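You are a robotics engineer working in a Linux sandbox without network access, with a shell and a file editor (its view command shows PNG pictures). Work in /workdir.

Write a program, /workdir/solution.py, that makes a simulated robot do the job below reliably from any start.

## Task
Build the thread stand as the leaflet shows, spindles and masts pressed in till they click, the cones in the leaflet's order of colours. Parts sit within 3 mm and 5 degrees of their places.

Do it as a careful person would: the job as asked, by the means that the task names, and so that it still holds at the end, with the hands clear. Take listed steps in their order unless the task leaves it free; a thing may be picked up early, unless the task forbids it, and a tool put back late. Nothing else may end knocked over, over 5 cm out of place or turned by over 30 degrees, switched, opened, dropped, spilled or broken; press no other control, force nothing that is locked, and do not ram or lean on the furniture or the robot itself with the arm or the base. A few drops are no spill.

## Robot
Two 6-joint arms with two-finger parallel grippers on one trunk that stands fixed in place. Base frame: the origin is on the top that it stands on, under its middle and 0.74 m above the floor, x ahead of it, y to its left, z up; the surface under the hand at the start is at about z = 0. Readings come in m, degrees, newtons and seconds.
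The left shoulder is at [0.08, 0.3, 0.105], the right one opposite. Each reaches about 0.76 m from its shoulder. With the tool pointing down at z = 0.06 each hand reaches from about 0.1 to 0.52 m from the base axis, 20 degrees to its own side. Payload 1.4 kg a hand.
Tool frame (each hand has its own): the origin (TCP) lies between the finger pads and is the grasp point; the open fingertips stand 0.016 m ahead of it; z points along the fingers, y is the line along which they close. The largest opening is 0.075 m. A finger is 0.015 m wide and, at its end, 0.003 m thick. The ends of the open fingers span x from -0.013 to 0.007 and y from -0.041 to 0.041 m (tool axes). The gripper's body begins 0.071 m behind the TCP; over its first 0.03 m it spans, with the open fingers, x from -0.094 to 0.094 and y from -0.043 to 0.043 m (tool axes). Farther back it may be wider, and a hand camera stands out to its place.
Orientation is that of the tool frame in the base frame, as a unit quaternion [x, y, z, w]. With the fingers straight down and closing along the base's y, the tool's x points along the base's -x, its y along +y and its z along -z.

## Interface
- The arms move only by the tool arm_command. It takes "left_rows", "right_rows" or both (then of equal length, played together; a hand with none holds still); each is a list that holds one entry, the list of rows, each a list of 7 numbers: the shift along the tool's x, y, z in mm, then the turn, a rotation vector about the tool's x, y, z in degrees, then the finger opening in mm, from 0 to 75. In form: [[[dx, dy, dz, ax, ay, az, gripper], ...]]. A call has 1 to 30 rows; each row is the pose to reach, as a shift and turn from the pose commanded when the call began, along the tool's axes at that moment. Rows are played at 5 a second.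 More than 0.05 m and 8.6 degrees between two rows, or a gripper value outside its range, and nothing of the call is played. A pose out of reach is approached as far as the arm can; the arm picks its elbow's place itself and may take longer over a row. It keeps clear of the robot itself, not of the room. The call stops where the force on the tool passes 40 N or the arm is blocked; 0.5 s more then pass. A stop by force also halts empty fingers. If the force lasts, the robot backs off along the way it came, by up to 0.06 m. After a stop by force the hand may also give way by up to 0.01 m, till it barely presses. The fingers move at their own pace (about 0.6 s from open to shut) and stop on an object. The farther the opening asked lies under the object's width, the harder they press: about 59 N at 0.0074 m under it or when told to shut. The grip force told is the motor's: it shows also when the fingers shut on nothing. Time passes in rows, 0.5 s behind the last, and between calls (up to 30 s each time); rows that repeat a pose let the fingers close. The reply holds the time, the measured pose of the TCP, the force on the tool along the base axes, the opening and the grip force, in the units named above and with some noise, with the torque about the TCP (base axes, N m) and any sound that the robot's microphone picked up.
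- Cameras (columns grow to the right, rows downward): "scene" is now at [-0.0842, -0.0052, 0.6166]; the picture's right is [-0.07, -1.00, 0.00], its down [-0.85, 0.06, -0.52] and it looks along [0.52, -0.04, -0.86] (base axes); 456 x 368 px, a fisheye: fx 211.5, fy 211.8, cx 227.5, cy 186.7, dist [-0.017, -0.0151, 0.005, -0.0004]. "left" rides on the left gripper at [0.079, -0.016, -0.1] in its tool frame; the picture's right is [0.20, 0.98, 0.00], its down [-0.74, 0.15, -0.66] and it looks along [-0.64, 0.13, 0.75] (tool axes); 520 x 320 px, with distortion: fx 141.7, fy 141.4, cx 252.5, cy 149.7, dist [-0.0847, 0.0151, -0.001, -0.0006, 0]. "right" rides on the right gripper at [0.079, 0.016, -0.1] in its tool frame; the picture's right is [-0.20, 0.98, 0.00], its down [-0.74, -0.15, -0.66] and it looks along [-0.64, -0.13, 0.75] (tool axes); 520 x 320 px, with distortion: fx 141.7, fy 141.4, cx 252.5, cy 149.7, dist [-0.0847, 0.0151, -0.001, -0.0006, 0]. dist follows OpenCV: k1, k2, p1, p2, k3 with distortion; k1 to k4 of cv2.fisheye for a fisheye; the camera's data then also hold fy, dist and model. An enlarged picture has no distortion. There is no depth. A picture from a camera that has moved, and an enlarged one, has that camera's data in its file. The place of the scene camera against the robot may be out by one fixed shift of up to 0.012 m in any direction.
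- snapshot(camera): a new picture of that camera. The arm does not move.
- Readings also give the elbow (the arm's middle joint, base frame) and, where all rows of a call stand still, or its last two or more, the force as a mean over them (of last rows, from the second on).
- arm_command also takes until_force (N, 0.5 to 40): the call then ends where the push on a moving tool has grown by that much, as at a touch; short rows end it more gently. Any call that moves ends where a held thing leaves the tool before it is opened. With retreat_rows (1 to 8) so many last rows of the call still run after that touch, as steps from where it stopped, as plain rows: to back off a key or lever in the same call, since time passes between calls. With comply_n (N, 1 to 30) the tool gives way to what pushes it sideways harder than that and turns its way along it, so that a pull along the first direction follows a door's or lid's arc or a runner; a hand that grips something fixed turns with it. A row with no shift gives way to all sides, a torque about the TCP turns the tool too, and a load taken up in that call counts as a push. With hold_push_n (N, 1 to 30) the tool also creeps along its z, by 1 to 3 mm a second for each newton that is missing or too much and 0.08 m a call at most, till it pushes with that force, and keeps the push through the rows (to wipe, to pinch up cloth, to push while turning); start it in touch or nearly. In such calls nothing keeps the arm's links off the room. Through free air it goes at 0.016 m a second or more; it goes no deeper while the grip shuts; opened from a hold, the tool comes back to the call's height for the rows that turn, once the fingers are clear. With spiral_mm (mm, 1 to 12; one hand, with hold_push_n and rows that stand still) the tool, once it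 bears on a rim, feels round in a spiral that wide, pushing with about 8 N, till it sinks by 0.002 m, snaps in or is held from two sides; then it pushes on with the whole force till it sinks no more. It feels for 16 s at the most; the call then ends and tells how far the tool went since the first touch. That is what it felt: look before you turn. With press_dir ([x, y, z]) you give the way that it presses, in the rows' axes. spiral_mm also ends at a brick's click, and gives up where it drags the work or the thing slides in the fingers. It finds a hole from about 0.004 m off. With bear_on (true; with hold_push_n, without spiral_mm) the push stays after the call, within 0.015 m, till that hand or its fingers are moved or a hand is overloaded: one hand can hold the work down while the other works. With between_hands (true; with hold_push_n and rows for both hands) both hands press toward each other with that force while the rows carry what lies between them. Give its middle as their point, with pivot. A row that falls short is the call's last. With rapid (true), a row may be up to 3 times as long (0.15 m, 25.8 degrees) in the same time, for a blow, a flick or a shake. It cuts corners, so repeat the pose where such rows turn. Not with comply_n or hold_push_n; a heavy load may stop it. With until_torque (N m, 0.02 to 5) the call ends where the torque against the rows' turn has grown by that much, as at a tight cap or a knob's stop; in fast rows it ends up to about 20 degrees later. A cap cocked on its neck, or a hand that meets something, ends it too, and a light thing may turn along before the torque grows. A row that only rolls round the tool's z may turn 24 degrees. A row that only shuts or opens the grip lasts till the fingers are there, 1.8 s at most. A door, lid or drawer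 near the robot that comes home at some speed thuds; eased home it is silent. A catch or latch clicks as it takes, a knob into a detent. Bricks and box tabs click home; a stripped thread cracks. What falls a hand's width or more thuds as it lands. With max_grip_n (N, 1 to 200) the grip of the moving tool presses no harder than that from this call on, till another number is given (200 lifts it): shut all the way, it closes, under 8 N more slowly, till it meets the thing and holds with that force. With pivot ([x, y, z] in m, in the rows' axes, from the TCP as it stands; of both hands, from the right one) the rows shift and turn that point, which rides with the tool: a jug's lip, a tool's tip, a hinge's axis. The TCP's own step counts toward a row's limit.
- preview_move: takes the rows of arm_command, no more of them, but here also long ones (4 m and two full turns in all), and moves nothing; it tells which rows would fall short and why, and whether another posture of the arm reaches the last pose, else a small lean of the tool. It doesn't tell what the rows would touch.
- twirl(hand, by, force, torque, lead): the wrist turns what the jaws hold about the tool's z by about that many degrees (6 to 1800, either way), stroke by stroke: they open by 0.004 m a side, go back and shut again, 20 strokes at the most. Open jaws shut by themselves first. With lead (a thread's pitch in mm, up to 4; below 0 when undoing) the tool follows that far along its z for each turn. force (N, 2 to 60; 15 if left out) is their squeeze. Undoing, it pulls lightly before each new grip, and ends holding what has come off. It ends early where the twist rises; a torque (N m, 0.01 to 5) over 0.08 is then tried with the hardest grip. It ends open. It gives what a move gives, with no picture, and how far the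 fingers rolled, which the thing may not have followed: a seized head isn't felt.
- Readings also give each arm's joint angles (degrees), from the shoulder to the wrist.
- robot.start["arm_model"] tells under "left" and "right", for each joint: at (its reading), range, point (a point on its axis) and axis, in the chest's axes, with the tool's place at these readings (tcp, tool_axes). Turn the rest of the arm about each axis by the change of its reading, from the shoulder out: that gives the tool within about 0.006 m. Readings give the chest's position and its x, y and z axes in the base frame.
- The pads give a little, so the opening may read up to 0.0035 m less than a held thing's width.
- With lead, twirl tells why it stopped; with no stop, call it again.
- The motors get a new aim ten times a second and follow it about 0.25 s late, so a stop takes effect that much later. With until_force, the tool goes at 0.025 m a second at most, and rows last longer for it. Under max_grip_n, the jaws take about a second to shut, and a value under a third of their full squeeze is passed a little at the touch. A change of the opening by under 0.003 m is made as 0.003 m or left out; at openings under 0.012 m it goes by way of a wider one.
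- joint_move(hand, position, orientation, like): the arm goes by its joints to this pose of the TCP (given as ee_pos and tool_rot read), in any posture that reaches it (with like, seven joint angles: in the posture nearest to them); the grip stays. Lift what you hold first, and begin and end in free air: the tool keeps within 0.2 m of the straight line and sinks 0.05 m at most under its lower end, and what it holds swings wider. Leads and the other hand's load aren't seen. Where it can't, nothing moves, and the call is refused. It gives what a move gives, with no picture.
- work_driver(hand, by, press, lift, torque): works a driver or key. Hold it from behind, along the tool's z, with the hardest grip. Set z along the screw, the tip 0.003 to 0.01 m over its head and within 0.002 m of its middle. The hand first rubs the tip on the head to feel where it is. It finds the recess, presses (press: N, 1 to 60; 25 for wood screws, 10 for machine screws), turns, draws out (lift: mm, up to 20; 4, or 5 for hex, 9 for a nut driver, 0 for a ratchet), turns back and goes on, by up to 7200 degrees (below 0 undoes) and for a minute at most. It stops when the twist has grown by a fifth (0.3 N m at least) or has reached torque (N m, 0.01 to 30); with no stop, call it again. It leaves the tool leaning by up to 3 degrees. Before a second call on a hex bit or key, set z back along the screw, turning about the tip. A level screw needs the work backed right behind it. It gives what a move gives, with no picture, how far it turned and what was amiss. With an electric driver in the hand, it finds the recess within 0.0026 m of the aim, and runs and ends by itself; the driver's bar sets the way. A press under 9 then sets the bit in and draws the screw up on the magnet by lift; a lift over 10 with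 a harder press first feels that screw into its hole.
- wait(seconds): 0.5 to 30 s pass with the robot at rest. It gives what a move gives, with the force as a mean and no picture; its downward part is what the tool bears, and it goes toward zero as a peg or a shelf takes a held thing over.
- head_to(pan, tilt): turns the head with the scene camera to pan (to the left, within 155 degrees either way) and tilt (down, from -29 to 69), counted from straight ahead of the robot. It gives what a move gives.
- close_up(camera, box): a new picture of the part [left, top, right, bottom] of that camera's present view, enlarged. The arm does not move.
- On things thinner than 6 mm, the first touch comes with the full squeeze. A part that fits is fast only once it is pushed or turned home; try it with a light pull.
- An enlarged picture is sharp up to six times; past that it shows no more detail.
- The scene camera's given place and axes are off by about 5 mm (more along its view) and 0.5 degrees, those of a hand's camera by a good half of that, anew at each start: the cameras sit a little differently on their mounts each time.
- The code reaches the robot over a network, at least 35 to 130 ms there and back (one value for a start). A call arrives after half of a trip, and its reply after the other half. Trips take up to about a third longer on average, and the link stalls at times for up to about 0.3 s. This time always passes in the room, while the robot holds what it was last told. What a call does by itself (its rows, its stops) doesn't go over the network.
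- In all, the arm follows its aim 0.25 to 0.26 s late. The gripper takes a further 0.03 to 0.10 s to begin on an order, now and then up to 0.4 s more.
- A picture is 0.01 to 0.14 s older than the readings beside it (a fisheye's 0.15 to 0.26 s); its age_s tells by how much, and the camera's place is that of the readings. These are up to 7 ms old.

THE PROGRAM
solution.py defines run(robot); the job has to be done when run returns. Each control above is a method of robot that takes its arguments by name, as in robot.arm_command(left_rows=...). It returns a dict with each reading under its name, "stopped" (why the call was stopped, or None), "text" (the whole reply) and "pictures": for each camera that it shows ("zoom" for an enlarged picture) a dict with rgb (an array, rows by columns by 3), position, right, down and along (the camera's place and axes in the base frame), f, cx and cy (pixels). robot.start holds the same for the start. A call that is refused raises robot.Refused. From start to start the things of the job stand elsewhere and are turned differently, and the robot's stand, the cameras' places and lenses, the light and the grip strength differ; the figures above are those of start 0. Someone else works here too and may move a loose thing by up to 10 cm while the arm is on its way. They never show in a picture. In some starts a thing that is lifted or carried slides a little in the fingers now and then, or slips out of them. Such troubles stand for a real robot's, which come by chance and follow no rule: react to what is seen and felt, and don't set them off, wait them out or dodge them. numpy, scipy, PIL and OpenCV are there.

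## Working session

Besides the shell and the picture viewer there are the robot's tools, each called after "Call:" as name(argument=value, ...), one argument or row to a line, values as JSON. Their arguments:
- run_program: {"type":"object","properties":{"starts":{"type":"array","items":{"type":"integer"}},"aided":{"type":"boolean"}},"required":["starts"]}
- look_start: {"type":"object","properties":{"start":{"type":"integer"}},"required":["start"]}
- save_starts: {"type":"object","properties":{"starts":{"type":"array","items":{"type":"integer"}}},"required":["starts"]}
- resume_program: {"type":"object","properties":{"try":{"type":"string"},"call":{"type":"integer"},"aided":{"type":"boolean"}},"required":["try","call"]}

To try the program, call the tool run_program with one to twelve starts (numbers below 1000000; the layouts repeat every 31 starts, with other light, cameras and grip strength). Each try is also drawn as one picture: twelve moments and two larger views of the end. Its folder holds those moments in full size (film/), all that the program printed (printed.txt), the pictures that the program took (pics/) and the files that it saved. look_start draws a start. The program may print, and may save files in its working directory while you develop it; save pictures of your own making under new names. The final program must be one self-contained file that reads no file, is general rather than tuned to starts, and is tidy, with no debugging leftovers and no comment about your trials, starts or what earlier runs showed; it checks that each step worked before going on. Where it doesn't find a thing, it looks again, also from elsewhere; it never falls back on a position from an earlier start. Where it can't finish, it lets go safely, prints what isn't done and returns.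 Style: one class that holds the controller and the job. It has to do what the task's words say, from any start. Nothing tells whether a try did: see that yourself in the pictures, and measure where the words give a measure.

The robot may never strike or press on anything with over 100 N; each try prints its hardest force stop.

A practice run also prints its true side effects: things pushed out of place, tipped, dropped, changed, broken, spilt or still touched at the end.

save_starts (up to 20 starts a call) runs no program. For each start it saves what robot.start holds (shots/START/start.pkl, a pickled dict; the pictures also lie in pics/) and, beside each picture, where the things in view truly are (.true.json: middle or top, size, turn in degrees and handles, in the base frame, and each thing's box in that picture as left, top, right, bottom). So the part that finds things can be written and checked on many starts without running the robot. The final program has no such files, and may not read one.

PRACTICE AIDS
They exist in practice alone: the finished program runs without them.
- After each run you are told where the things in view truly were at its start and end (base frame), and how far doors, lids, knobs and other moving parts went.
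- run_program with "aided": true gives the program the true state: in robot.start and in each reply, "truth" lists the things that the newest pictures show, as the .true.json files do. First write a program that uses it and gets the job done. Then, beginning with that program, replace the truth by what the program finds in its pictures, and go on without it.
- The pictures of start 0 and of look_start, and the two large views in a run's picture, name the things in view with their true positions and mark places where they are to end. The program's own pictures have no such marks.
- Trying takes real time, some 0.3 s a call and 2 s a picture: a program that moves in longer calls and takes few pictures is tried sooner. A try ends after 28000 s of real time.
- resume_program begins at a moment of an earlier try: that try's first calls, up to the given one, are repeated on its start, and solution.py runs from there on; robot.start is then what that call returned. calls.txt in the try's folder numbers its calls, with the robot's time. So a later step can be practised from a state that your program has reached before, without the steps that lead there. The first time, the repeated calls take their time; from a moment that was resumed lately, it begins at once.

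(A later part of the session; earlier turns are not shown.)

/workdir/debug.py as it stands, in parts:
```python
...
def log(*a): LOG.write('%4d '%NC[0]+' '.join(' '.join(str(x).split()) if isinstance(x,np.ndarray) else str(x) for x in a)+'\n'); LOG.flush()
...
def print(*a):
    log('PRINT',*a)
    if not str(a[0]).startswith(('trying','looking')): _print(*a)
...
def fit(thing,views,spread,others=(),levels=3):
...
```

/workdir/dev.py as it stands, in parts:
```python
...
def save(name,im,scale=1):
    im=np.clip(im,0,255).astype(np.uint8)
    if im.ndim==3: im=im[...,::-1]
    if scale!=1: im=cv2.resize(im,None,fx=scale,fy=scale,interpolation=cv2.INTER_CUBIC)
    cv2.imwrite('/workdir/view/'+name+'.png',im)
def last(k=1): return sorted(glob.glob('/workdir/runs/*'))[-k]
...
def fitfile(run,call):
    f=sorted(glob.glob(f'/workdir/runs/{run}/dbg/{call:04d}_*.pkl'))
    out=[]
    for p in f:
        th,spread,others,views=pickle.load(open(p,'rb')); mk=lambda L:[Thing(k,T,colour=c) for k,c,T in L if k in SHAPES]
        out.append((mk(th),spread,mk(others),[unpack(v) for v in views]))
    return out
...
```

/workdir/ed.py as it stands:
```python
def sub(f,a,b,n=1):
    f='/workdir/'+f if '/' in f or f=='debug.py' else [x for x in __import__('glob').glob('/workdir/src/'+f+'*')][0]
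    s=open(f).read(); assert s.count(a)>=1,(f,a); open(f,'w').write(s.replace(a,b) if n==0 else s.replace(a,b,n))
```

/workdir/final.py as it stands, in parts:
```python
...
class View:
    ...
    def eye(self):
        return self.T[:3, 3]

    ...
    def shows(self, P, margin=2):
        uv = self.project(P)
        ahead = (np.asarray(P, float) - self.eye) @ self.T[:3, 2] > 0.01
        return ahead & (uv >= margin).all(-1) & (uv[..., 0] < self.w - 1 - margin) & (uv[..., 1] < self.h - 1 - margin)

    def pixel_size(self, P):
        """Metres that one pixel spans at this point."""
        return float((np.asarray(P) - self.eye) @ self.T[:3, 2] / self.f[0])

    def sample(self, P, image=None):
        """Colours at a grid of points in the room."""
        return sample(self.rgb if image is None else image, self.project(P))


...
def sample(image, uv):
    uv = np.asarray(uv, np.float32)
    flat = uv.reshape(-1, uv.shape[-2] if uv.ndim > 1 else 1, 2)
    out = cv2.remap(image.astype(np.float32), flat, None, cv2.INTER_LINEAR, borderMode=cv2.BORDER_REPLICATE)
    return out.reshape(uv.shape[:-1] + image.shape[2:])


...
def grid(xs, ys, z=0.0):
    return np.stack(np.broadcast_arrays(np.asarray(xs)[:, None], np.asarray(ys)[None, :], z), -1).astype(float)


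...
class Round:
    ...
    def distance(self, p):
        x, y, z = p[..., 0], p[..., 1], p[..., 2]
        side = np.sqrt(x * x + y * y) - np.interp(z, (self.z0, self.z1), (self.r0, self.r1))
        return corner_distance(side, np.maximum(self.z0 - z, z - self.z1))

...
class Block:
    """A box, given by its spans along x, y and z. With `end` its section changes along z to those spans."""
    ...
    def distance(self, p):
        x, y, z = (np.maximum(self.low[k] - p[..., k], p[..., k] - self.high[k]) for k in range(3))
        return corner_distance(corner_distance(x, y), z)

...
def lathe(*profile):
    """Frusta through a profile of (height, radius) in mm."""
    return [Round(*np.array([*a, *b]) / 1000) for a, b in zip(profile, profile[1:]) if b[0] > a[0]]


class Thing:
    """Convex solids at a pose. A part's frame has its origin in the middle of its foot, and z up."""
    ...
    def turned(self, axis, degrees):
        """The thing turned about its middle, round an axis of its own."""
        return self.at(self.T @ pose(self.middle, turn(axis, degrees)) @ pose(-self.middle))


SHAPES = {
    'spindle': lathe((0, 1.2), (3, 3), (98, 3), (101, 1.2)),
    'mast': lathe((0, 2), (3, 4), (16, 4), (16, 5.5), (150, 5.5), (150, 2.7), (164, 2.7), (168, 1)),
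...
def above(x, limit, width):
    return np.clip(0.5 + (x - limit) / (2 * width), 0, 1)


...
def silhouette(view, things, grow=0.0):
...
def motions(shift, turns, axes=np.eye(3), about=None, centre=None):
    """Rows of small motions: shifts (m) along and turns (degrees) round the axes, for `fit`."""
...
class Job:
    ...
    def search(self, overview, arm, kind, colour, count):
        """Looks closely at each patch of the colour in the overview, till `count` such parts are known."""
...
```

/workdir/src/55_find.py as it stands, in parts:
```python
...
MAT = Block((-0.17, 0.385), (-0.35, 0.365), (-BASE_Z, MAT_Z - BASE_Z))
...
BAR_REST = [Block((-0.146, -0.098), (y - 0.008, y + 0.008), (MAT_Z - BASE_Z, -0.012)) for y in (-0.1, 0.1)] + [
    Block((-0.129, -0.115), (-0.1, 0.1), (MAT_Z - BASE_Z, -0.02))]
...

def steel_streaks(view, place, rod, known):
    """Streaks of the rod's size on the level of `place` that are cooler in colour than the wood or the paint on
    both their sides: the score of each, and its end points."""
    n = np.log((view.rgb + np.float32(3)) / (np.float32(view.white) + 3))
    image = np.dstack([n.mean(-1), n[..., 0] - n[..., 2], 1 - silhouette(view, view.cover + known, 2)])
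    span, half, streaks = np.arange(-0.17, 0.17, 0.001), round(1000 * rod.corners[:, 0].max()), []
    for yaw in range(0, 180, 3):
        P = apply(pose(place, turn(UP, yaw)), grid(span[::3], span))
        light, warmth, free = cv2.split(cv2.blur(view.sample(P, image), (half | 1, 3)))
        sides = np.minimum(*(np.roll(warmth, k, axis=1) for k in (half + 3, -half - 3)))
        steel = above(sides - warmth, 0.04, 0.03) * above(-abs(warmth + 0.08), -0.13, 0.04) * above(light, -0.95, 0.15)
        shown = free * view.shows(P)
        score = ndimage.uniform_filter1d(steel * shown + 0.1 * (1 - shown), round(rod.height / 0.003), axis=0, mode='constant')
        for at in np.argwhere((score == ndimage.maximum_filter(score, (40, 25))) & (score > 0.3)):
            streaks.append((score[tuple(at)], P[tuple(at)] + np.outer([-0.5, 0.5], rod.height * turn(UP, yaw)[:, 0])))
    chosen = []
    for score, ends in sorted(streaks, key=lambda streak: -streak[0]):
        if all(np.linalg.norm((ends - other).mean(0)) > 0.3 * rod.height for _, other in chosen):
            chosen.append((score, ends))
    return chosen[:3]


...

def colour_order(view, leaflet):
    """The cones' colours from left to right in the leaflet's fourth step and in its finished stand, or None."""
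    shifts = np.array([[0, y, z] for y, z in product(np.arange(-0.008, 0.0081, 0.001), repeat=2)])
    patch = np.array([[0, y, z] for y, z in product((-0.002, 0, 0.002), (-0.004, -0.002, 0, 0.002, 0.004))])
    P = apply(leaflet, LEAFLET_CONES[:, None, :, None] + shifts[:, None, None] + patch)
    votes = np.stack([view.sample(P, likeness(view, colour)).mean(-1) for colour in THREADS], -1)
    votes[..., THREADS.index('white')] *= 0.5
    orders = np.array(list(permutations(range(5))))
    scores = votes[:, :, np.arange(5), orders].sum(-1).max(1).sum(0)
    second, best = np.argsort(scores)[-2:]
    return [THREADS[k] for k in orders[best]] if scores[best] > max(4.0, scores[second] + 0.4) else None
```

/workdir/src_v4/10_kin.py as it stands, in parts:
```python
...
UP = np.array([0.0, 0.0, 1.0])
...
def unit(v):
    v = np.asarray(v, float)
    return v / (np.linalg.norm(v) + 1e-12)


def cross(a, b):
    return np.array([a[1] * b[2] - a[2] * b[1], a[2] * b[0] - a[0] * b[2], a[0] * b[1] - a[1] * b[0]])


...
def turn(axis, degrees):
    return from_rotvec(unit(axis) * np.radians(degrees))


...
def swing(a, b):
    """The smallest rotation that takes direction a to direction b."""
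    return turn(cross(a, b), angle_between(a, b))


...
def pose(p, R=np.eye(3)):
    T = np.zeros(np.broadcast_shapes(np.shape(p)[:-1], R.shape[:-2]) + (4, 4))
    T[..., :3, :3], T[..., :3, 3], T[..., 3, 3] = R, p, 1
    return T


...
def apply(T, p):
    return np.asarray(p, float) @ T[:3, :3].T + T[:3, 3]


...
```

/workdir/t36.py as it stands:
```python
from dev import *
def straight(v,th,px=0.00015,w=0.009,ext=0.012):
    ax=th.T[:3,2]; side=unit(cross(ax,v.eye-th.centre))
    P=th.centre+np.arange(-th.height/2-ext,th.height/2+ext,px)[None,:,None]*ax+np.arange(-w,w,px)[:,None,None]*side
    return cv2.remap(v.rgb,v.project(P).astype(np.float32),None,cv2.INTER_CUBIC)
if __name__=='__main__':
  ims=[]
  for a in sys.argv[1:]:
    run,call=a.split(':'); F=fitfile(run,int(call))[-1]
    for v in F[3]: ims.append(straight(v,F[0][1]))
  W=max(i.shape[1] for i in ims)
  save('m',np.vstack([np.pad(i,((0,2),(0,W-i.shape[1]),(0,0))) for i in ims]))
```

View /workdir/view/m.png

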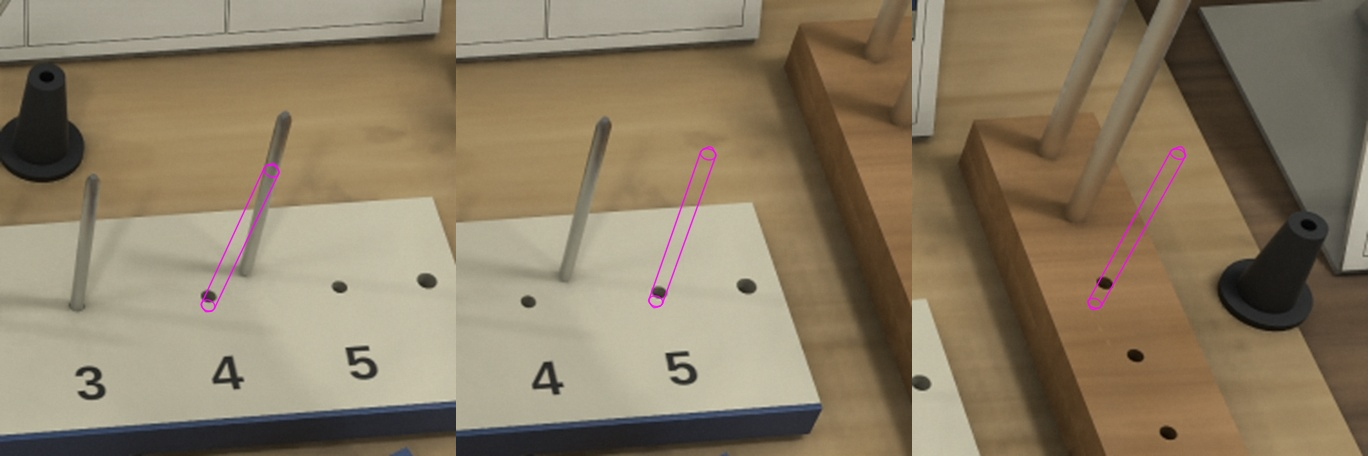

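```bash
cd /workdir && python3 - <<'E'
from ed import sub
s=open('src/55_find.py').read()
a=s.index('def steel_streaks'); b=s.index('def colour_order')
s=s[:a]+'''def steel_image(view, known):
    """For each pixel: how light it is, how warm its colour is, and whether nothing known covers it."""
    n = np.log((view.rgb + np.float32(3)) / (np.float32(view.white) + 3))
    return np.dstack([n.mean(-1), n[..., 0] - n[..., 2], 1 - silhouette(view, view.cover + known, 2)])


def steeliness(middle, sides, shown):
    """Lying steel is cooler in colour than the wood or the paint on both its sides. All three are samples of
    `steel_image`; what cannot be seen counts a little."""
    light, warmth, free = np.moveaxis(middle, -1, 0)
    cooler = np.maximum(np.minimum(*sides)[..., 1] - warmth - 0.01, 0)
    steel = cooler / (cooler + 0.04) * above(-abs(warmth + 0.08), -0.13, 0.04) * above(light, -0.95, 0.15)
    return 0.08 + (steel - 0.08) * free * shown


def steel_streaks(view, place, rod, known):
    """The rod laid along each of the clearest streaks of steel, on the level of `place`."""
    image, span, half = steel_image(view, known), np.arange(-0.17, 0.17, 0.001), round(1000 * rod.corners[:, 0].max())
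    streaks, chosen = [], []
    for yaw in range(0, 180, 3):
        P = apply(pose(place, turn(UP, yaw)), grid(span[::3], span))
        strips = cv2.blur(view.sample(P, image), (half | 1, 3))
        steel = steeliness(strips, [np.roll(strips, k, axis=1) for k in (half + 3, -half - 3)], view.shows(P))
        score = ndimage.uniform_filter1d(steel, round(rod.height / 0.003), axis=0, mode='constant')
        for at in np.argwhere((score == ndimage.maximum_filter(score, (40, 25))) & (score > 0.22)):
            streaks.append((score[tuple(at)], P[tuple(at)], yaw))
    for _, centre, yaw in sorted(streaks, key=lambda streak: -streak[0]):
        if len(chosen) < 3 and all(np.linalg.norm(centre - other.centre) > 0.3 * rod.height for other in chosen):
            chosen.append(rod.at(pose(centre, turn(UP, yaw) @ turn([0, 1, 0], 90)) @ pose(-rod.middle)))
    return chosen


def rested(rod, views, supports, known):
    """The lying rod where it shows as steel in the views and both its halves rest on something. The guess may be
    far out along the last view's line of sight."""
    radius, random = rod.corners[:, 0].max(), np.random.default_rng(0)
    images = [cv2.GaussianBlur(steel_image(v, known), (0, 0), 0.4 * radius / v.pixel_size(rod.centre)) for v in views]
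    supports = [t for t in supports if t.distance(rod.centre) < rod.radius + 0.05]
    along = np.r_[np.linspace(-1, 1, 24) * (rod.height / 2 - 0.002), np.outer([-1, 1], rod.height / 2 + np.r_[0.003, 0.007]).ravel()]
    pool = apply(rod.T, np.outer([0, rod.height], UP))[None]
    sight = unit(pool[0] - views[-1].eye)
    for size in 0.7 ** np.arange(10):
        steps = 0.02 * sight * random.normal(size=(1200, 2, 1)) + 0.004 * random.normal(size=(1200, 2, 3)) * random.random((1200, 1, 1))
        pool = np.vstack([pool, pool[random.integers(len(pool), size=1200)] + size * steps])
        centres, axes = pool.mean(1, keepdims=True), unit(np.diff(pool, axis=1))
        P, steel = centres + along[:, None] * axes, []
        for view, image in zip(views, images):
            side = (radius + 0.003) * unit(np.cross(axes, view.eye - centres))
            steel.append(steeliness(view.sample(P, image), [view.sample(P + s, image) for s in (side, -side)], view.shows(P)))
        steel, P = np.array(steel), P[:, :24]
        below, inside = (np.min([t.distance(Q) for t in supports], axis=0) for Q in (P - radius * UP, P))
        unrest = abs(below.reshape(-1, 2, 12).min(2)).sum(1) + np.maximum(radius - inside.min(1), 0)
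        order = np.argsort(unrest / 0.03 - steel[..., :24].mean((0, 2)) + 0.15 * steel[..., 24:].mean((0, 2)))
        pool = (centres + rod.height * np.array([[-0.5], [0.5]]) * axes)[order[:30]]
    now = rod.at(pose(pool[0, 0], swing(rod.T[:3, 2], pool[0, 1] - pool[0, 0]) @ rod.T[:3, :3]))
    now.match = steel[:, order[0], :24].mean(1).max()
    return now


def taper(view, rod):
    """How clearly the rod's outline and gleam draw together at its top, as they do at a spindle's point."""
    ahead, side = rod.T[:3, 2], unit(cross(rod.T[:3, 2], view.eye - rod.centre))
    P = rod.centre + grid(rod.height / 2 + np.arange(-0.013, 0.006, 0.0002), np.arange(-0.007, 0.007, 0.0002))[..., :2] @ [ahead, side]
    dt, ds = np.gradient(cv2.GaussianBlur(np.log(view.sample(P) + 20), (0, 0), 1.5), axis=(0, 1))
    tt, ts, ss = (ndimage.gaussian_filter((a * b).sum(-1), 1.5) for a, b in ((dt, dt), (dt, ds), (ds, ds)))
    slant, strength = np.degrees(np.arctan2(2 * ts, ss - tt)) / 2, np.hypot(2 * ts, ss - tt)
    one, other = (ndimage.uniform_filter(strength / (strength + 0.003) * np.exp(-((slant - a) / 8) ** 2), (20, 9)) for a in (19, -19))
    return np.sqrt(abs(one[10:-10, 30:-10] * other[10:-10, 10:-30]).max())


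'''+s[b:]
open('src/55_find.py','w').write(s)
sub('40',"lathe((0, 1.2), (3, 3), (98, 3), (101, 1.2))","lathe((0, 2.1), (1.5, 3), (96, 3), (101, 1.2))")
E
grep -n "^def unit" -A4 src/10_kin.py; grep -n "^def grid" -A5 src/*.py; grep -n "^def swing" -A6 src/10_kin.py
cat > t39.py <<'E'
from t36 import *
import re,time
np.set_printoptions(precision=1)
S=[('32',293),('32',289),('31',367),('31',300),('34',357),('35',309),('37',259),('39',345),('39',390),('44',165),('46',314),('47',153),('47',248),('40',167),('40',338),('40',378),('39',995),('39',1014),('39',1051)]
ims=[]
for run,call in S:
    F=fitfile('017_start'+run,call)
    if not F: continue
    (th,f),spread,others,views=F[0]; last=F[-1][0][1] if th.kind=='spindle' else F[-2][0][1]
    L=[l for l in open(f'runs/017_start{run}/log.txt') if l.startswith('%4d'%call) and ' fit ' in l][0]
    m=re.search(r'TE \[(.*)\]',L); true=f.centre-np.array(m.group(1).split(),float)/1000 if m else f.centre*np.nan
    bench=[o for o in others if o.kind=='base'][0].T
    sup=others+[Thing('ground', np.eye(4), [Block((-0.3, 1), (-1, 1), (-0.2, 0))]),Thing('ground', bench, [MAT]), Thing('rest', bench, BAR_REST)]
    known=[o for o in others if o.kind not in('base','rack')]
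    t=time.time(); r=rested(th,views,sup,known); t=time.time()-t
    fl=r.turned([1,0,0],180)
    if th.kind=='spindle': d=[sum(taper(v,x) for v in views) for x in (r,fl)]
    else: d=[fit(x,views,motions(0.002,1),others).match for x in (r,fl)]
    print(run,call,th.kind,'%.1fs'%t,'old',(last.centre-true)*1000,'new',(r.centre-true)*1000,'z %.1f lean %.1f m %.2f'%(r.centre[2]*1000,r.lean,r.match),'dir %.2f %.2f'%tuple(d))
    ims.append(np.hstack([cv2.resize(straight(v,r,r.height/400,0.011*r.height/0.101),(500,88)) for v in views]))
save('m',np.vstack(ims[:3]+ims[7:10]+ims[12:]))
E
python3 t39.py
```

```text
16:def unit(v):
17-    v = np.asarray(v, float)
18-    return v / (np.linalg.norm(v) + 1e-12)
19-
20-
src/30_base.py:17:def grid(xs, ys, z=0.0):
src/30_base.py-18-    return np.stack(np.broadcast_arrays(np.asarray(xs)[:, None], np.asarray(ys)[None, :], z), -1).astype(float)
src/30_base.py-19-
src/30_base.py-20-
src/30_base.py-21-BASE_TOP = grid(np.linspace(BASE_FRONT, BASE_BACK, 6), np.linspace(-BASE_HALF, BASE_HALF, 18)).reshape(-1, 3)
src/30_base.py-22-
49:def swing(a, b):
50-    """The smallest rotation that takes direction a to direction b."""
51-    return turn(cross(a, b), angle_between(a, b))
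52-
53-
54-def heading(v):
55-    return np.degrees(np.arctan2(v[..., 1], v[..., 0]))
32 293 spindle 0.4s old [ 2.4  1.4 -4.6] new [21.2 47.5 -1.2] z 7.8 lean 91.4 m 0.00 dir 0.01 0.05
32 289 spindle 0.4s old [ 4.8  3.4 -6.1] new [ 6.8 55.3  4.8] z 13.8 lean 84.5 m -0.00 dir 0.00 0.10
31 367 spindle 0.3s old [-3.4  2.9  3.1] new [ 28.5 -42.5   0. ] z 3.0 lean 89.9 m 0.08 dir 0.03 0.03
31 300 spindle 0.3s old [ 0.2 -2.1 -1. ] new [ 29.2 -40.9  -0.1] z 32.8 lean 90.2 m 0.00 dir 0.01 0.11
34 357 spindle 0.2s old [-1.8  0.6  2.5] new [ 13.8 -46.6   1.9] z 40.9 lean 90.1 m 0.08 dir 0.02 0.01
35 309 spindle 0.3s old [-0.5  1.2  1.7] new [48.2  9.   4.6] z 13.6 lean 84.8 m 0.08 dir 0.00 0.07
37 259 spindle 0.4s old [nan nan nan] new [nan nan nan] z 35.6 lean 87.0 m 0.00 dir 0.00 0.00
39 345 spindle 0.4s old [-0.1 -2.2 -7.6] new [-32.1 -33.4 -17.3] z 8.7 lean 90.4 m 0.00 dir 0.02 0.01
39 390 spindle 0.3s old [-2.5 -0.1 -0.6] new [-9.  48.6  5.9] z 8.9 lean 83.3 m 0.08 dir 0.00 0.04
44 165 spindle 0.3s old [ 1.1 -0.  -2. ] new [  9.7 -45.7   3.4] z 36.5 lean 86.1 m 0.00 dir 0.01 0.15
46 314 spindle 0.3s old [ 1.5 -2.1 -0.4] new [ 30.2 -33.2 -27. ] z 12.0 lean 125.1 m 0.00 dir 0.01 0.09
47 153 spindle 0.3s old [ 2.4  1.1 -1.8] new [36.6 34.  -2.1] z 30.9 lean 92.4 m 0.00 dir 0.00 0.07Traceback (most recent call last):
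  File "/workdir/t39.py", line 12, in <module>
    bench=[o for o in others if o.kind=='base'][0].T
          ~~~~~~~~~~~~~~~~~~~~~~~~~~~~~~~~~~~~~^^^
IndexError: list index out of range
```

```bash
cd /workdir && wc -l src/* && cat src/55_find.py && cat t39.py
```

```text
   160 src/10_kin.py
    87 src/20_view.py
   182 src/30_base.py
   175 src/35_arm.py
   141 src/40_shapes.py
   157 src/50_fit.py
   225 src/55_find.py
   219 src/60_plan.py
   790 src/70_job.py
  2136 total


# ---------------------------------------------------------------- finding things

# The workplace, in the frame of the base as it is found: the mat, the leaflet behind it, and the room that
# the neighbours' work takes beside it.
MAT = Block((-0.17, 0.385), (-0.35, 0.365), (-BASE_Z, MAT_Z - BASE_Z))
OWN_AREA = Block((-0.34, 0.385), (-0.385, 0.57), (-BASE_Z, -BASE_Z))
TILES = grid([-0.22, -0.03, 0.16], [-0.28, -0.09, 0.1, 0.29, 0.47], -0.018).reshape(-1, 3)
LEAFLET = Block((-0.003, 0), (-0.216, 0.216), (0, 0.305))
LEAFLET_PLACE = pose([0.173, 0, MAT_Z - BASE_Z], turn([0, 1, 0], 33))
NEIGHBOURS = [(pose([0.06, -0.396, -BASE_Z], turn([0, 1, 0], 33)), Block((0, 0.1), (-0.5, 0), (0, 0.31))),
              (np.eye(4), Block((-0.22, 0.3), (-0.9, -0.4), (-BASE_Z, 0.04))),
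              (np.eye(4), Block((-0.4, 0), (0.61, 1.1), (-BASE_Z, 0.1))),
              (np.eye(4), Block((0, 0.4), (0.61, 1.1), (-BASE_Z, 0.26)))]
BAR_REST = [Block((-0.146, -0.098), (y - 0.008, y + 0.008), (MAT_Z - BASE_Z, -0.012)) for y in (-0.1, 0.1)] + [
    Block((-0.129, -0.115), (-0.1, 0.1), (MAT_Z - BASE_Z, -0.02))]
BASE_RIM = [Block(x, y, (-0.006, 0)) for x, y in [
    *(((x - 0.002, x + 0.002), (-BASE_HALF, BASE_HALF)) for x in (-0.066, BASE_BACK)),
    *(((-0.066, BASE_BACK), (y - 0.002, y + 0.002)) for y in (-BASE_HALF, BASE_HALF))]]
BAR_ON_REST = pose([-0.122, 0, -0.012])
RACK_SOCKETS = [(kind, np.array([0.042 * k, 0, 0.014])) for k, kind in zip(range(-3, 4), ['spindle'] * 5 + ['mast'] * 2)]
LEAFLET_CONES = np.array([[[0, y - 0.0142 * k, z - 0.0021 * k] for k in range(5)]
                          for y, z in ((-0.125, 0.212), (-0.0225, 0.074))])
RODS = ('spindle', 'mast')
LEAST_MATCH = {'spindle': 0.48, 'mast': 0.48, 'holder': 0.33, 'cone': 0.33, 'bar': 0.4, 'rack': 0.45}
LYING = {'cone': 94.6, 'holder': 105.0, 'spindle': 90.0, 'mast': 90.0}


def base_guesses(view):
    """Poses at which a pale face of the base's size may lie, the likeliest first."""
    step, xs, ys = 0.004, np.arange(0.0, 0.8, 0.004), np.arange(-0.7, 0.7, 0.004)
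    light = np.log(view.sample(grid(xs, ys, BASE_Z))[..., 2] + 20)
    near = grid(*[np.arange(-0.22, 0.221, step)] * 2, BASE_Z - 0.01)
    guesses = []
    for yaw in range(-40, 41, 8):
        gaps = SHAPES['base'][0].distance(apply(inverse(pose([0, 0, BASE_Z], turn(UP, yaw))), near))
        inside, around = gaps < -0.002, (gaps > 0.004) & (gaps < 0.03)
        score = cv2.filter2D(light, -1, np.float32(inside / inside.sum() - around / around.sum()))
        for i, j in np.argwhere((score == ndimage.maximum_filter(score, 25)) & (score > 0.05)):
            guesses.append((score[i, j], pose([xs[i], ys[j], BASE_Z], turn(UP, yaw))))
    chosen = []
    for _, T in sorted(guesses, key=lambda g: -g[0]):
        if all(gap(T, other)[0] > 0.04 for other in chosen):
            chosen.append(T)
    return chosen[:4]


def level_frame(T):
    """The nearest pose at which the base lies flat on the mat."""
    return pose([*T[:2, 3], BASE_Z], turn(UP, heading(T[:3, 0])))


def white_of(view, frame):
    """The colour in which this camera shows the base's top."""
    P = apply(frame, grid(np.linspace(-0.058, 0.04, 15), np.linspace(-0.16, 0.16, 33)))
    rgb = view.sample(P)[view.shows(P)]
    light = rgb[:, 2]
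    low, high = np.percentile(light, [60, 90])
    return np.median(rgb[(light >= low) & (light <= high)], axis=0)


def patches(view, colour, size, area, known):
    """Points in the room at which patches of a colour show, the strongest first."""
    ground = view.at_height(np.stack(np.meshgrid(np.arange(view.w), np.arange(view.h)), -1), 0.02)
    ahead = (ground - view.eye) @ view.T[:3, 2] > 0
    own = likeness(view, colour) * (ahead & (area.distance(ground) < 0.025))
    own = own * (1 - silhouette(view, view.cover + known, 2))
    pixels = size / view.pixel_size(ground[view.h // 2, view.w // 2])
    strength = cv2.GaussianBlur(own.astype(np.float32), (0, 0), float(np.clip(pixels, 1, 20)))
    peaks = np.argwhere((strength == ndimage.maximum_filter(strength, int(np.clip(3 * pixels, 3, 60)))) & (strength > 0.15))
    return [ground[i, j] for i, j in sorted(peaks, key=lambda p: -strength[p[0], p[1]])]


def resting_turns(kind, yaw):
    if kind in LYING:
        return [np.eye(3)] + [turn(UP, yaw + k) @ turn([0, 1, 0], LYING[kind]) for k in range(0, 360, 45)]
    if kind == 'bar':
        return [turn(UP, yaw + 90) @ turn([0, 1, 0], roll) for roll in (0, 90)]
    return [turn(UP, wrap(yaw, 180))]


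def resting_spread(thing, shift):
    """How a thing at rest may lie otherwise than thought."""
    if thing.kind == 'bar':
        along = thing.T[:3, 1]
        return motions([shift, 2 * shift, 0.006], [4, 3, 2], np.array([unit(cross(along, UP)), along, UP]).T)
    if thing.kind == 'rack':
        return motions([2.5 * shift, shift, 0], [0, 0, 2], thing.T[:3, :3])
    if thing.lean > 45:
        return motions([shift, shift, 0.002], [1.5, 1.5, 1500 * shift])
    if thing.colour == 'steel':
        return motions([0.001, 0.001, 0.0004], [3, 3, 0], about=thing.T[:3, 3], centre=thing.centre)
    return motions([shift, shift, 0.0015], [4, 4, 0] if thing.kind == 'holder' else [1, 1, 0])


def seated(found, part):
    """Whether what was found is this part in its place."""
    return (found.match > LEAST_MATCH[part.kind] and np.linalg.norm(found.centre - part.centre) < 0.004
            and angle_between(found.T[:3, 2], part.T[:3, 2]) < 5)


def coverage(view, thing, others):
    """The share of the thing's visible outline area that has its colour, and that area in pixels."""
    body = silhouette(view, [Thing(thing.kind, thing.T, painted(thing))]) > hidden(view, thing, others)
    return (likeness(view, thing.colour)[body].mean() if body.any() else 0.0), body.sum()


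def eyelet_share(view, bar):
    """How well the white eyelets, which are alike on both faces, show where this pose of the bar has them."""
    facing = unit(view.eye - bar.centre) @ bar.T[:3, 2]
    if abs(facing) < 0.15:
        return 0.4
    rings = np.vstack([Round.ring(bar.height * (facing > 0), 0.004, 12) + hole for hole in SPINDLE_HOLES])
    return 1 - view.sample(apply(bar.T, rings)[None], likeness(view, 'navy')).mean()


def identify(part, view, point, others, floor):
    """The part at rest where it best explains the patch of its colour near `point`; None if it doesn't."""
    alike = [o for o in others if o.colour == part.colour or o.kind == 'base' and part.colour in ('white', 'navy')]
    own = (likeness(view, part.colour) > 0.5) & (silhouette(view, view.cover + alike, 2) == 0)
    own = cv2.morphologyEx(own.astype(np.uint8), cv2.MORPH_OPEN, disc(0.0015 / view.pixel_size(point)))
    ground = view.at_height(np.argwhere(own)[:, ::-1], point[2])
    for reach in (1.2, 1.2, 1.1, 1.1, 1.1, 1.1):
        near = ground[np.linalg.norm(ground - point, axis=1) < reach * part.radius]
        if len(near) < 20:
            return None
        point = near.mean(0)
    yaw = heading(np.linalg.eigh(np.cov(near[:, :2].T))[1][:, -1])
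    best = (0, None)
    for R in resting_turns(part.kind, yaw):
        height = floor(point) - ((part.corners - part.middle) @ R.T)[:, 2].min() + (0.006 if part.kind == 'bar' else 0)
        centre = view.at_height(view.project(point), height)
        guess = part.at(pose(centre - R @ part.middle, R))
        found = fit(guess, [view], resting_spread(guess, 0.009), others, 2)
        share, area = coverage(view, found, others)
        score = found.match * (share - 0.4) * area ** 0.5 * (1.15 if found.lean < 45 else 1)
        if part.kind == 'bar':
            score *= 0.3 + eyelet_share(view, found)
        if score > best[0] and share > 0.6 and found.match > 0.38 and found.seen > 0.15:
            best = (score, found)
    return best[1]


def steel_image(view, known):
    """For each pixel: how light it is, how warm its colour is, and whether nothing known covers it."""
    n = np.log((view.rgb + np.float32(3)) / (np.float32(view.white) + 3))
    return np.dstack([n.mean(-1), n[..., 0] - n[..., 2], 1 - silhouette(view, view.cover + known, 2)])


def steeliness(middle, sides, shown):
    """Lying steel is cooler in colour than the wood or the paint on both its sides. All three are samples of
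    `steel_image`; what cannot be seen counts a little."""
    light, warmth, free = np.moveaxis(middle, -1, 0)
    cooler = np.maximum(np.minimum(*sides)[..., 1] - warmth - 0.01, 0)
    steel = cooler / (cooler + 0.04) * above(-abs(warmth + 0.08), -0.13, 0.04) * above(light, -0.95, 0.15)
    return 0.08 + (steel - 0.08) * free * shown


def steel_streaks(view, place, rod, known):
    """The rod laid along each of the clearest streaks of steel, on the level of `place`."""
    image, span, half = steel_image(view, known), np.arange(-0.17, 0.17, 0.001), round(1000 * rod.corners[:, 0].max())
    streaks, chosen = [], []
    for yaw in range(0, 180, 3):
        P = apply(pose(place, turn(UP, yaw)), grid(span[::3], span))
        strips = cv2.blur(view.sample(P, image), (half | 1, 3))
        steel = steeliness(strips, [np.roll(strips, k, axis=1) for k in (half + 3, -half - 3)], view.shows(P))
        score = ndimage.uniform_filter1d(steel, round(rod.height / 0.003), axis=0, mode='constant')
        for at in np.argwhere((score == ndimage.maximum_filter(score, (40, 25))) & (score > 0.22)):
            streaks.append((score[tuple(at)], P[tuple(at)], yaw))
    for _, centre, yaw in sorted(streaks, key=lambda streak: -streak[0]):
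        if len(chosen) < 3 and all(np.linalg.norm(centre - other.centre) > 0.3 * rod.height for other in chosen):
            chosen.append(rod.at(pose(centre, turn(UP, yaw) @ turn([0, 1, 0], 90)) @ pose(-rod.middle)))
    return chosen


def rested(rod, views, supports, known):
    """The lying rod where it shows as steel in the views and both its halves rest on something. The guess may be
    far out along the last view's line of sight."""
    radius, random = rod.corners[:, 0].max(), np.random.default_rng(0)
    images = [cv2.GaussianBlur(steel_image(v, known), (0, 0), 0.4 * radius / v.pixel_size(rod.centre)) for v in views]
    supports = [t for t in supports if t.distance(rod.centre) < rod.radius + 0.05]
    along = np.r_[np.linspace(-1, 1, 24) * (rod.height / 2 - 0.002), np.outer([-1, 1], rod.height / 2 + np.r_[0.003, 0.007]).ravel()]
    pool = apply(rod.T, np.outer([0, rod.height], UP))[None]
    sight = unit(pool[0] - views[-1].eye)
    for size in 0.7 ** np.arange(10):
        steps = 0.02 * sight * random.normal(size=(1200, 2, 1)) + 0.004 * random.normal(size=(1200, 2, 3)) * random.random((1200, 1, 1))
        pool = np.vstack([pool, pool[random.integers(len(pool), size=1200)] + size * steps])
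        centres, axes = pool.mean(1, keepdims=True), unit(np.diff(pool, axis=1))
        P, steel = centres + along[:, None] * axes, []
        for view, image in zip(views, images):
            side = (radius + 0.003) * unit(np.cross(axes, view.eye - centres))
            steel.append(steeliness(view.sample(P, image), [view.sample(P + s, image) for s in (side, -side)], view.shows(P)))
        steel, P = np.array(steel), P[:, :24]
        below, inside = (np.min([t.distance(Q) for t in supports], axis=0) for Q in (P - radius * UP, P))
        unrest = abs(below.reshape(-1, 2, 12).min(2)).sum(1) + np.maximum(radius - inside.min(1), 0)
        order = np.argsort(unrest / 0.03 - steel[..., :24].mean((0, 2)) + 0.15 * steel[..., 24:].mean((0, 2)))
        pool = (centres + rod.height * np.array([[-0.5], [0.5]]) * axes)[order[:30]]
    now = rod.at(pose(pool[0, 0], swing(rod.T[:3, 2], pool[0, 1] - pool[0, 0]) @ rod.T[:3, :3]))
    now.match = steel[:, order[0], :24].mean(1).max()
    return now


def taper(view, rod):
    """How clearly the rod's outline and gleam draw together at its top, as they do at a spindle's point."""
    ahead, side = rod.T[:3, 2], unit(cross(rod.T[:3, 2], view.eye - rod.centre))
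    P = rod.centre + grid(rod.height / 2 + np.arange(-0.013, 0.006, 0.0002), np.arange(-0.007, 0.007, 0.0002))[..., :2] @ [ahead, side]
    dt, ds = np.gradient(cv2.GaussianBlur(np.log(view.sample(P) + 20), (0, 0), 1.5), axis=(0, 1))
    tt, ts, ss = (ndimage.gaussian_filter((a * b).sum(-1), 1.5) for a, b in ((dt, dt), (dt, ds), (ds, ds)))
    slant, strength = np.degrees(np.arctan2(2 * ts, ss - tt)) / 2, np.hypot(2 * ts, ss - tt)
    one, other = (ndimage.uniform_filter(strength / (strength + 0.003) * np.exp(-((slant - a) / 8) ** 2), (20, 9)) for a in (19, -19))
    return np.sqrt(abs(one[10:-10, 30:-10] * other[10:-10, 10:-30]).max())


def colour_order(view, leaflet):
    """The cones' colours from left to right in the leaflet's fourth step and in its finished stand, or None."""
    shifts = np.array([[0, y, z] for y, z in product(np.arange(-0.008, 0.0081, 0.001), repeat=2)])
    patch = np.array([[0, y, z] for y, z in product((-0.002, 0, 0.002), (-0.004, -0.002, 0, 0.002, 0.004))])
    P = apply(leaflet, LEAFLET_CONES[:, None, :, None] + shifts[:, None, None] + patch)
    votes = np.stack([view.sample(P, likeness(view, colour)).mean(-1) for colour in THREADS], -1)
    votes[..., THREADS.index('white')] *= 0.5
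    orders = np.array(list(permutations(range(5))))
    scores = votes[:, :, np.arange(5), orders].sum(-1).max(1).sum(0)
    second, best = np.argsort(scores)[-2:]
    return [THREADS[k] for k in orders[best]] if scores[best] > max(4.0, scores[second] + 0.4) else None
from t36 import *
import re,time
np.set_printoptions(precision=1)
S=[('32',293),('32',289),('31',367),('31',300),('34',357),('35',309),('37',259),('39',345),('39',390),('44',165),('46',314),('47',153),('47',248),('40',167),('40',338),('40',378),('39',995),('39',1014),('39',1051)]
ims=[]
for run,call in S:
    F=fitfile('017_start'+run,call)
    if not F: continue
    (th,f),spread,others,views=F[0]; last=F[-1][0][1] if th.kind=='spindle' else F[-2][0][1]
    L=[l for l in open(f'runs/017_start{run}/log.txt') if l.startswith('%4d'%call) and ' fit ' in l][0]
    m=re.search(r'TE \[(.*)\]',L); true=f.centre-np.array(m.group(1).split(),float)/1000 if m else f.centre*np.nan
    bench=[o for o in others if o.kind=='base'][0].T
    sup=others+[Thing('ground', np.eye(4), [Block((-0.3, 1), (-1, 1), (-0.2, 0))]),Thing('ground', bench, [MAT]), Thing('rest', bench, BAR_REST)]
    known=[o for o in others if o.kind not in('base','rack')]
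    t=time.time(); r=rested(th,views,sup,known); t=time.time()-t
    fl=r.turned([1,0,0],180)
    if th.kind=='spindle': d=[sum(taper(v,x) for v in views) for x in (r,fl)]
    else: d=[fit(x,views,motions(0.002,1),others).match for x in (r,fl)]
    print(run,call,th.kind,'%.1fs'%t,'old',(last.centre-true)*1000,'new',(r.centre-true)*1000,'z %.1f lean %.1f m %.2f'%(r.centre[2]*1000,r.lean,r.match),'dir %.2f %.2f'%tuple(d))
    ims.append(np.hstack([cv2.resize(straight(v,r,r.height/400,0.011*r.height/0.101),(500,88)) for v in views]))
save('m',np.vstack(ims[:3]+ims[7:10]+ims[12:]))
```

```bash
cd /workdir && cat src/10_kin.py src/20_view.py
```

```text
from collections import namedtuple
from contextlib import contextmanager
from functools import lru_cache
from itertools import permutations, product

import numpy as np
import cv2
from scipy.spatial.transform import Rotation as Rot
from scipy.optimize import least_squares
from scipy import ndimage

UP = np.array([0.0, 0.0, 1.0])
SIDE = {'left': 1.0, 'right': -1.0}


def unit(v):
    v = np.asarray(v, float)
    return v / (np.linalg.norm(v) + 1e-12)


def cross(a, b):
    return np.array([a[1] * b[2] - a[2] * b[1], a[2] * b[0] - a[0] * b[2], a[0] * b[1] - a[1] * b[0]])


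def from_rotvec(v):
    return cv2.Rodrigues(np.array(v, float))[0]


def rotvec(R):
    return cv2.Rodrigues(np.ascontiguousarray(R))[0].ravel()


def turn(axis, degrees):
    return from_rotvec(unit(axis) * np.radians(degrees))


def about(k, radians):
    """The rotation about the k-th axis, or a stack of them."""
    R, i, j = np.zeros(np.shape(radians) + (3, 3)), (k + 1) % 3, (k + 2) % 3
    R[..., k, k], R[..., i, i], R[..., j, i] = 1, np.cos(radians), np.sin(radians)
    R[..., j, j], R[..., i, j] = R[..., i, i], -R[..., j, i]
    return R


def angle_between(a, b):
    return np.degrees(np.arccos(np.clip(unit(a) @ unit(b), -1, 1)))


def swing(a, b):
    """The smallest rotation that takes direction a to direction b."""
    return turn(cross(a, b), angle_between(a, b))


def heading(v):
    return np.degrees(np.arctan2(v[..., 1], v[..., 0]))


def wrap(degrees, period=360.0):
    return (degrees + period / 2) % period - period / 2


def pose(p, R=np.eye(3)):
    T = np.zeros(np.broadcast_shapes(np.shape(p)[:-1], R.shape[:-2]) + (4, 4))
    T[..., :3, :3], T[..., :3, 3], T[..., 3, 3] = R, p, 1
    return T


def inverse(T):
    return pose(-T[:3, :3].T @ T[:3, 3], T[:3, :3].T)


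def apply(T, p):
    return np.asarray(p, float) @ T[:3, :3].T + T[:3, 3]


def shifted(T, d):
    return pose(T[..., :3, 3] + d, T[..., :3, :3])


def nudged(T, x):
    """The pose shifted by x[:3] and turned about its own origin by the rotation vector x[3:]."""
    return pose(T[:3, 3] + x[:3], from_rotvec(x[3:]) @ T[:3, :3])


def difference(A, B):
    """What `nudged` needs to take pose B to pose A."""
    return np.r_[A[:3, 3] - B[:3, 3], rotvec(A[:3, :3] @ B[:3, :3].T)]


def blend(A, B, t):
    R = A[:3, :3] @ from_rotvec(t * rotvec(A[:3, :3].T @ B[:3, :3]))
    return pose((1 - t) * A[:3, 3] + t * B[:3, 3], R)


def gap(A, B):
    """Distance (m) and angle (degrees) between two poses."""
    return (np.linalg.norm(A[:3, 3] - B[:3, 3]),
            np.degrees(np.linalg.norm(rotvec(A[:3, :3].T @ B[:3, :3]))))


def tool_axes(yaw, tilt):
    """Fingers lean `tilt` degrees from straight down toward the heading `yaw`; they close level."""
    return turn(UP, yaw) @ turn([0, 1, 0], -tilt) @ np.diag([-1.0, 1.0, -1.0])


# ---------------------------------------------------------------- arm geometry

UPPER_ARM, FOREARM, FOREARM_BEND = 0.264, float(np.hypot(0.245, 0.06)), float(np.arctan2(0.06, 0.245))
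WRIST_LINK, WRIST_TO_TCP = 0.074, np.array([0.044, 0.0, 0.1663])
JOINT_LOW = np.array([-148.0, -88.0, 2.0, -88.0, -88.0, -118.0])
JOINT_HIGH = np.array([148.0, 118.0, 175.0, 88.0, 88.0, 118.0])


def arm_foot(hand):
    return np.array([0.06, 0.3 * SIDE[hand], 0.105])


def joints_for(hand, T):
    """Joint angles (degrees: base, shoulder, elbow, pitch, yaw, roll) for a tool pose, or for a stack of them.
    The elbow is stretched out where the pose is too far."""
    R = T[..., :3, :3]
    x, y, z = np.moveaxis(T[..., :3, 3] - R @ WRIST_TO_TCP - arm_foot(hand), -1, 0)
    base = np.arctan2(y, x)
    L = about(2, -base) @ R
    yaw = np.arcsin(np.clip(L[..., 1, 2], -1, 1))
    pitch = np.arctan2(L[..., 0, 2], L[..., 2, 2]) % (2 * np.pi)
    c, s = np.cos(pitch), np.sin(pitch)
    roll = np.arctan2(s * L[..., 2, 1] - c * L[..., 0, 1], c * L[..., 0, 0] - s * L[..., 2, 0])
    r, z = np.hypot(x, y) - 0.02 - WRIST_LINK * s, z - WRIST_LINK * c
    bend = np.arccos(np.clip((r * r + z * z - UPPER_ARM ** 2 - FOREARM ** 2) / (2 * UPPER_ARM * FOREARM), -1, 1))
    shoulder = np.arctan2(r, z) - np.arctan2(FOREARM * np.sin(bend), UPPER_ARM + FOREARM * np.cos(bend))
    elbow = bend + FOREARM_BEND
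    return np.degrees(np.stack([base, shoulder, elbow, pitch - shoulder - elbow, yaw, roll], -1))


def arm_chain(hand, q):
    """Tool pose, and a point on and the direction of each joint's axis; for one posture or a stack of them."""
    q = np.radians(np.moveaxis(q, -1, 0))
    R = about(2, q[0])
    p = arm_foot(hand) + R @ [0.02, 0, 0]
    points, axes = [arm_foot(hand) + 0 * p], [R[..., 2]]
    for angle, link in ((q[1], [0, 0, UPPER_ARM]), (q[2], [-0.06, 0, 0.245]), (q[3], [0, 0, WRIST_LINK])):
        points.append(p)
        axes.append(R[..., 1])
        R = R @ about(1, angle)
        p = p + R @ link
    axes.append(-R[..., 0])
    R = R @ about(0, -q[4])
    axes.append(R[..., 2])
    R = R @ about(2, q[5])
    return pose(p + R @ WRIST_TO_TCP, R), np.stack(points + [p, p], -2), np.stack(axes, -2)


def tool_pose(hand, q):
    return arm_chain(hand, q)[0]


def joint_margin(q):
    """Degrees that the nearest joint has left; below 0 when out of reach."""
    return np.minimum(np.minimum(q - JOINT_LOW, JOINT_HIGH - q).min(-1), (q[..., 2] - 35) / 2)


# ---------------------------------------------------------------- pictures

class View:
    """A picture with its camera. The pose T has the picture's right, down and along as its axes."""

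    def __init__(self, data, T=None, white=None):
        self.data, self.white = data, white
        self.cover, self.maps, self.doubts = [], {}, np.zeros((3, 3))
        self.rgb = np.ascontiguousarray(data['rgb'][..., :3])
        self.h, self.w = self.rgb.shape[:2]
        self.T = camera_pose(data) if T is None else T
        self.f = np.array([data['f'], data.get('fy', data['f'])], float)
        self.c = np.array([data['cx'], data['cy']], float)
        self.dist = None if data.get('dist') is None else np.asarray(data['dist'], float)
        self.fisheye = data.get('model') == 'fisheye'

    @property
    def eye(self):
        return self.T[:3, 3]

    def moved(self, T):
        return View(self.data, T, self.white)

    def project(self, P):
        q = (np.asarray(P, float) - self.eye) @ self.T[:3, :3]
        z = np.maximum(q[..., 2:], 1e-4)
        n = q[..., :2] / z
        if self.dist is not None:
            r2 = (n * n).sum(-1, keepdims=True)
            k = self.dist
            if self.fisheye:
                r = np.sqrt(r2) + 1e-12
                t = np.arctan(r)
                n = n / r * t * (1 + k[0] * t ** 2 + k[1] * t ** 4 + k[2] * t ** 6 + k[3] * t ** 8)
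            else:
                x, y = n[..., :1], n[..., 1:]
                skew = np.concatenate([2 * k[2] * x * y + k[3] * (r2 + 2 * x * x),
                                       k[2] * (r2 + 2 * y * y) + 2 * k[3] * x * y], -1)
                n = n * (1 + k[0] * r2 + k[1] * r2 ** 2 + k[4] * r2 ** 3) + skew
        return n * self.f + self.c

    def rays(self, uv):
        uv = np.asarray(uv, float)
        n = (uv - self.c) / self.f
        if self.dist is not None:
            flat, K = n.reshape(-1, 1, 2), np.eye(3)
            if self.fisheye:
                n = cv2.fisheye.undistortPoints(flat, K, self.dist)
            else:
                n = cv2.undistortPointsIter(flat, K, self.dist, None, None, (cv2.TERM_CRITERIA_COUNT, 30, 0))
            n = n.reshape(uv.shape)
        d = np.concatenate([n, np.ones_like(n[..., :1])], -1) @ self.T[:3, :3].T
        return d / np.linalg.norm(d, axis=-1, keepdims=True)

    def on_plane(self, uv, point, normal=UP):
        d = self.rays(uv)
        return self.eye + d * (((np.asarray(point) - self.eye) @ normal) / (d @ normal))[..., None]

    def at_height(self, uv, z):
        return self.on_plane(uv, [0, 0, z])

    def shows(self, P, margin=2):
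        uv = self.project(P)
        ahead = (np.asarray(P, float) - self.eye) @ self.T[:3, 2] > 0.01
        return ahead & (uv >= margin).all(-1) & (uv[..., 0] < self.w - 1 - margin) & (uv[..., 1] < self.h - 1 - margin)

    def pixel_size(self, P):
        """Metres that one pixel spans at this point."""
        return float((np.asarray(P) - self.eye) @ self.T[:3, 2] / self.f[0])

    def sample(self, P, image=None):
        """Colours at a grid of points in the room."""
        return sample(self.rgb if image is None else image, self.project(P))


def camera_pose(data):
    u, _, vt = np.linalg.svd(np.array([data['right'], data['down'], data['along']], float).T)
    return pose(data['position'], u @ vt)


def sample(image, uv):
    uv = np.asarray(uv, np.float32)
    flat = uv.reshape(-1, uv.shape[-2] if uv.ndim > 1 else 1, 2)
    out = cv2.remap(image.astype(np.float32), flat, None, cv2.INTER_LINEAR, borderMode=cv2.BORDER_REPLICATE)
    return out.reshape(uv.shape[:-1] + image.shape[2:])
```

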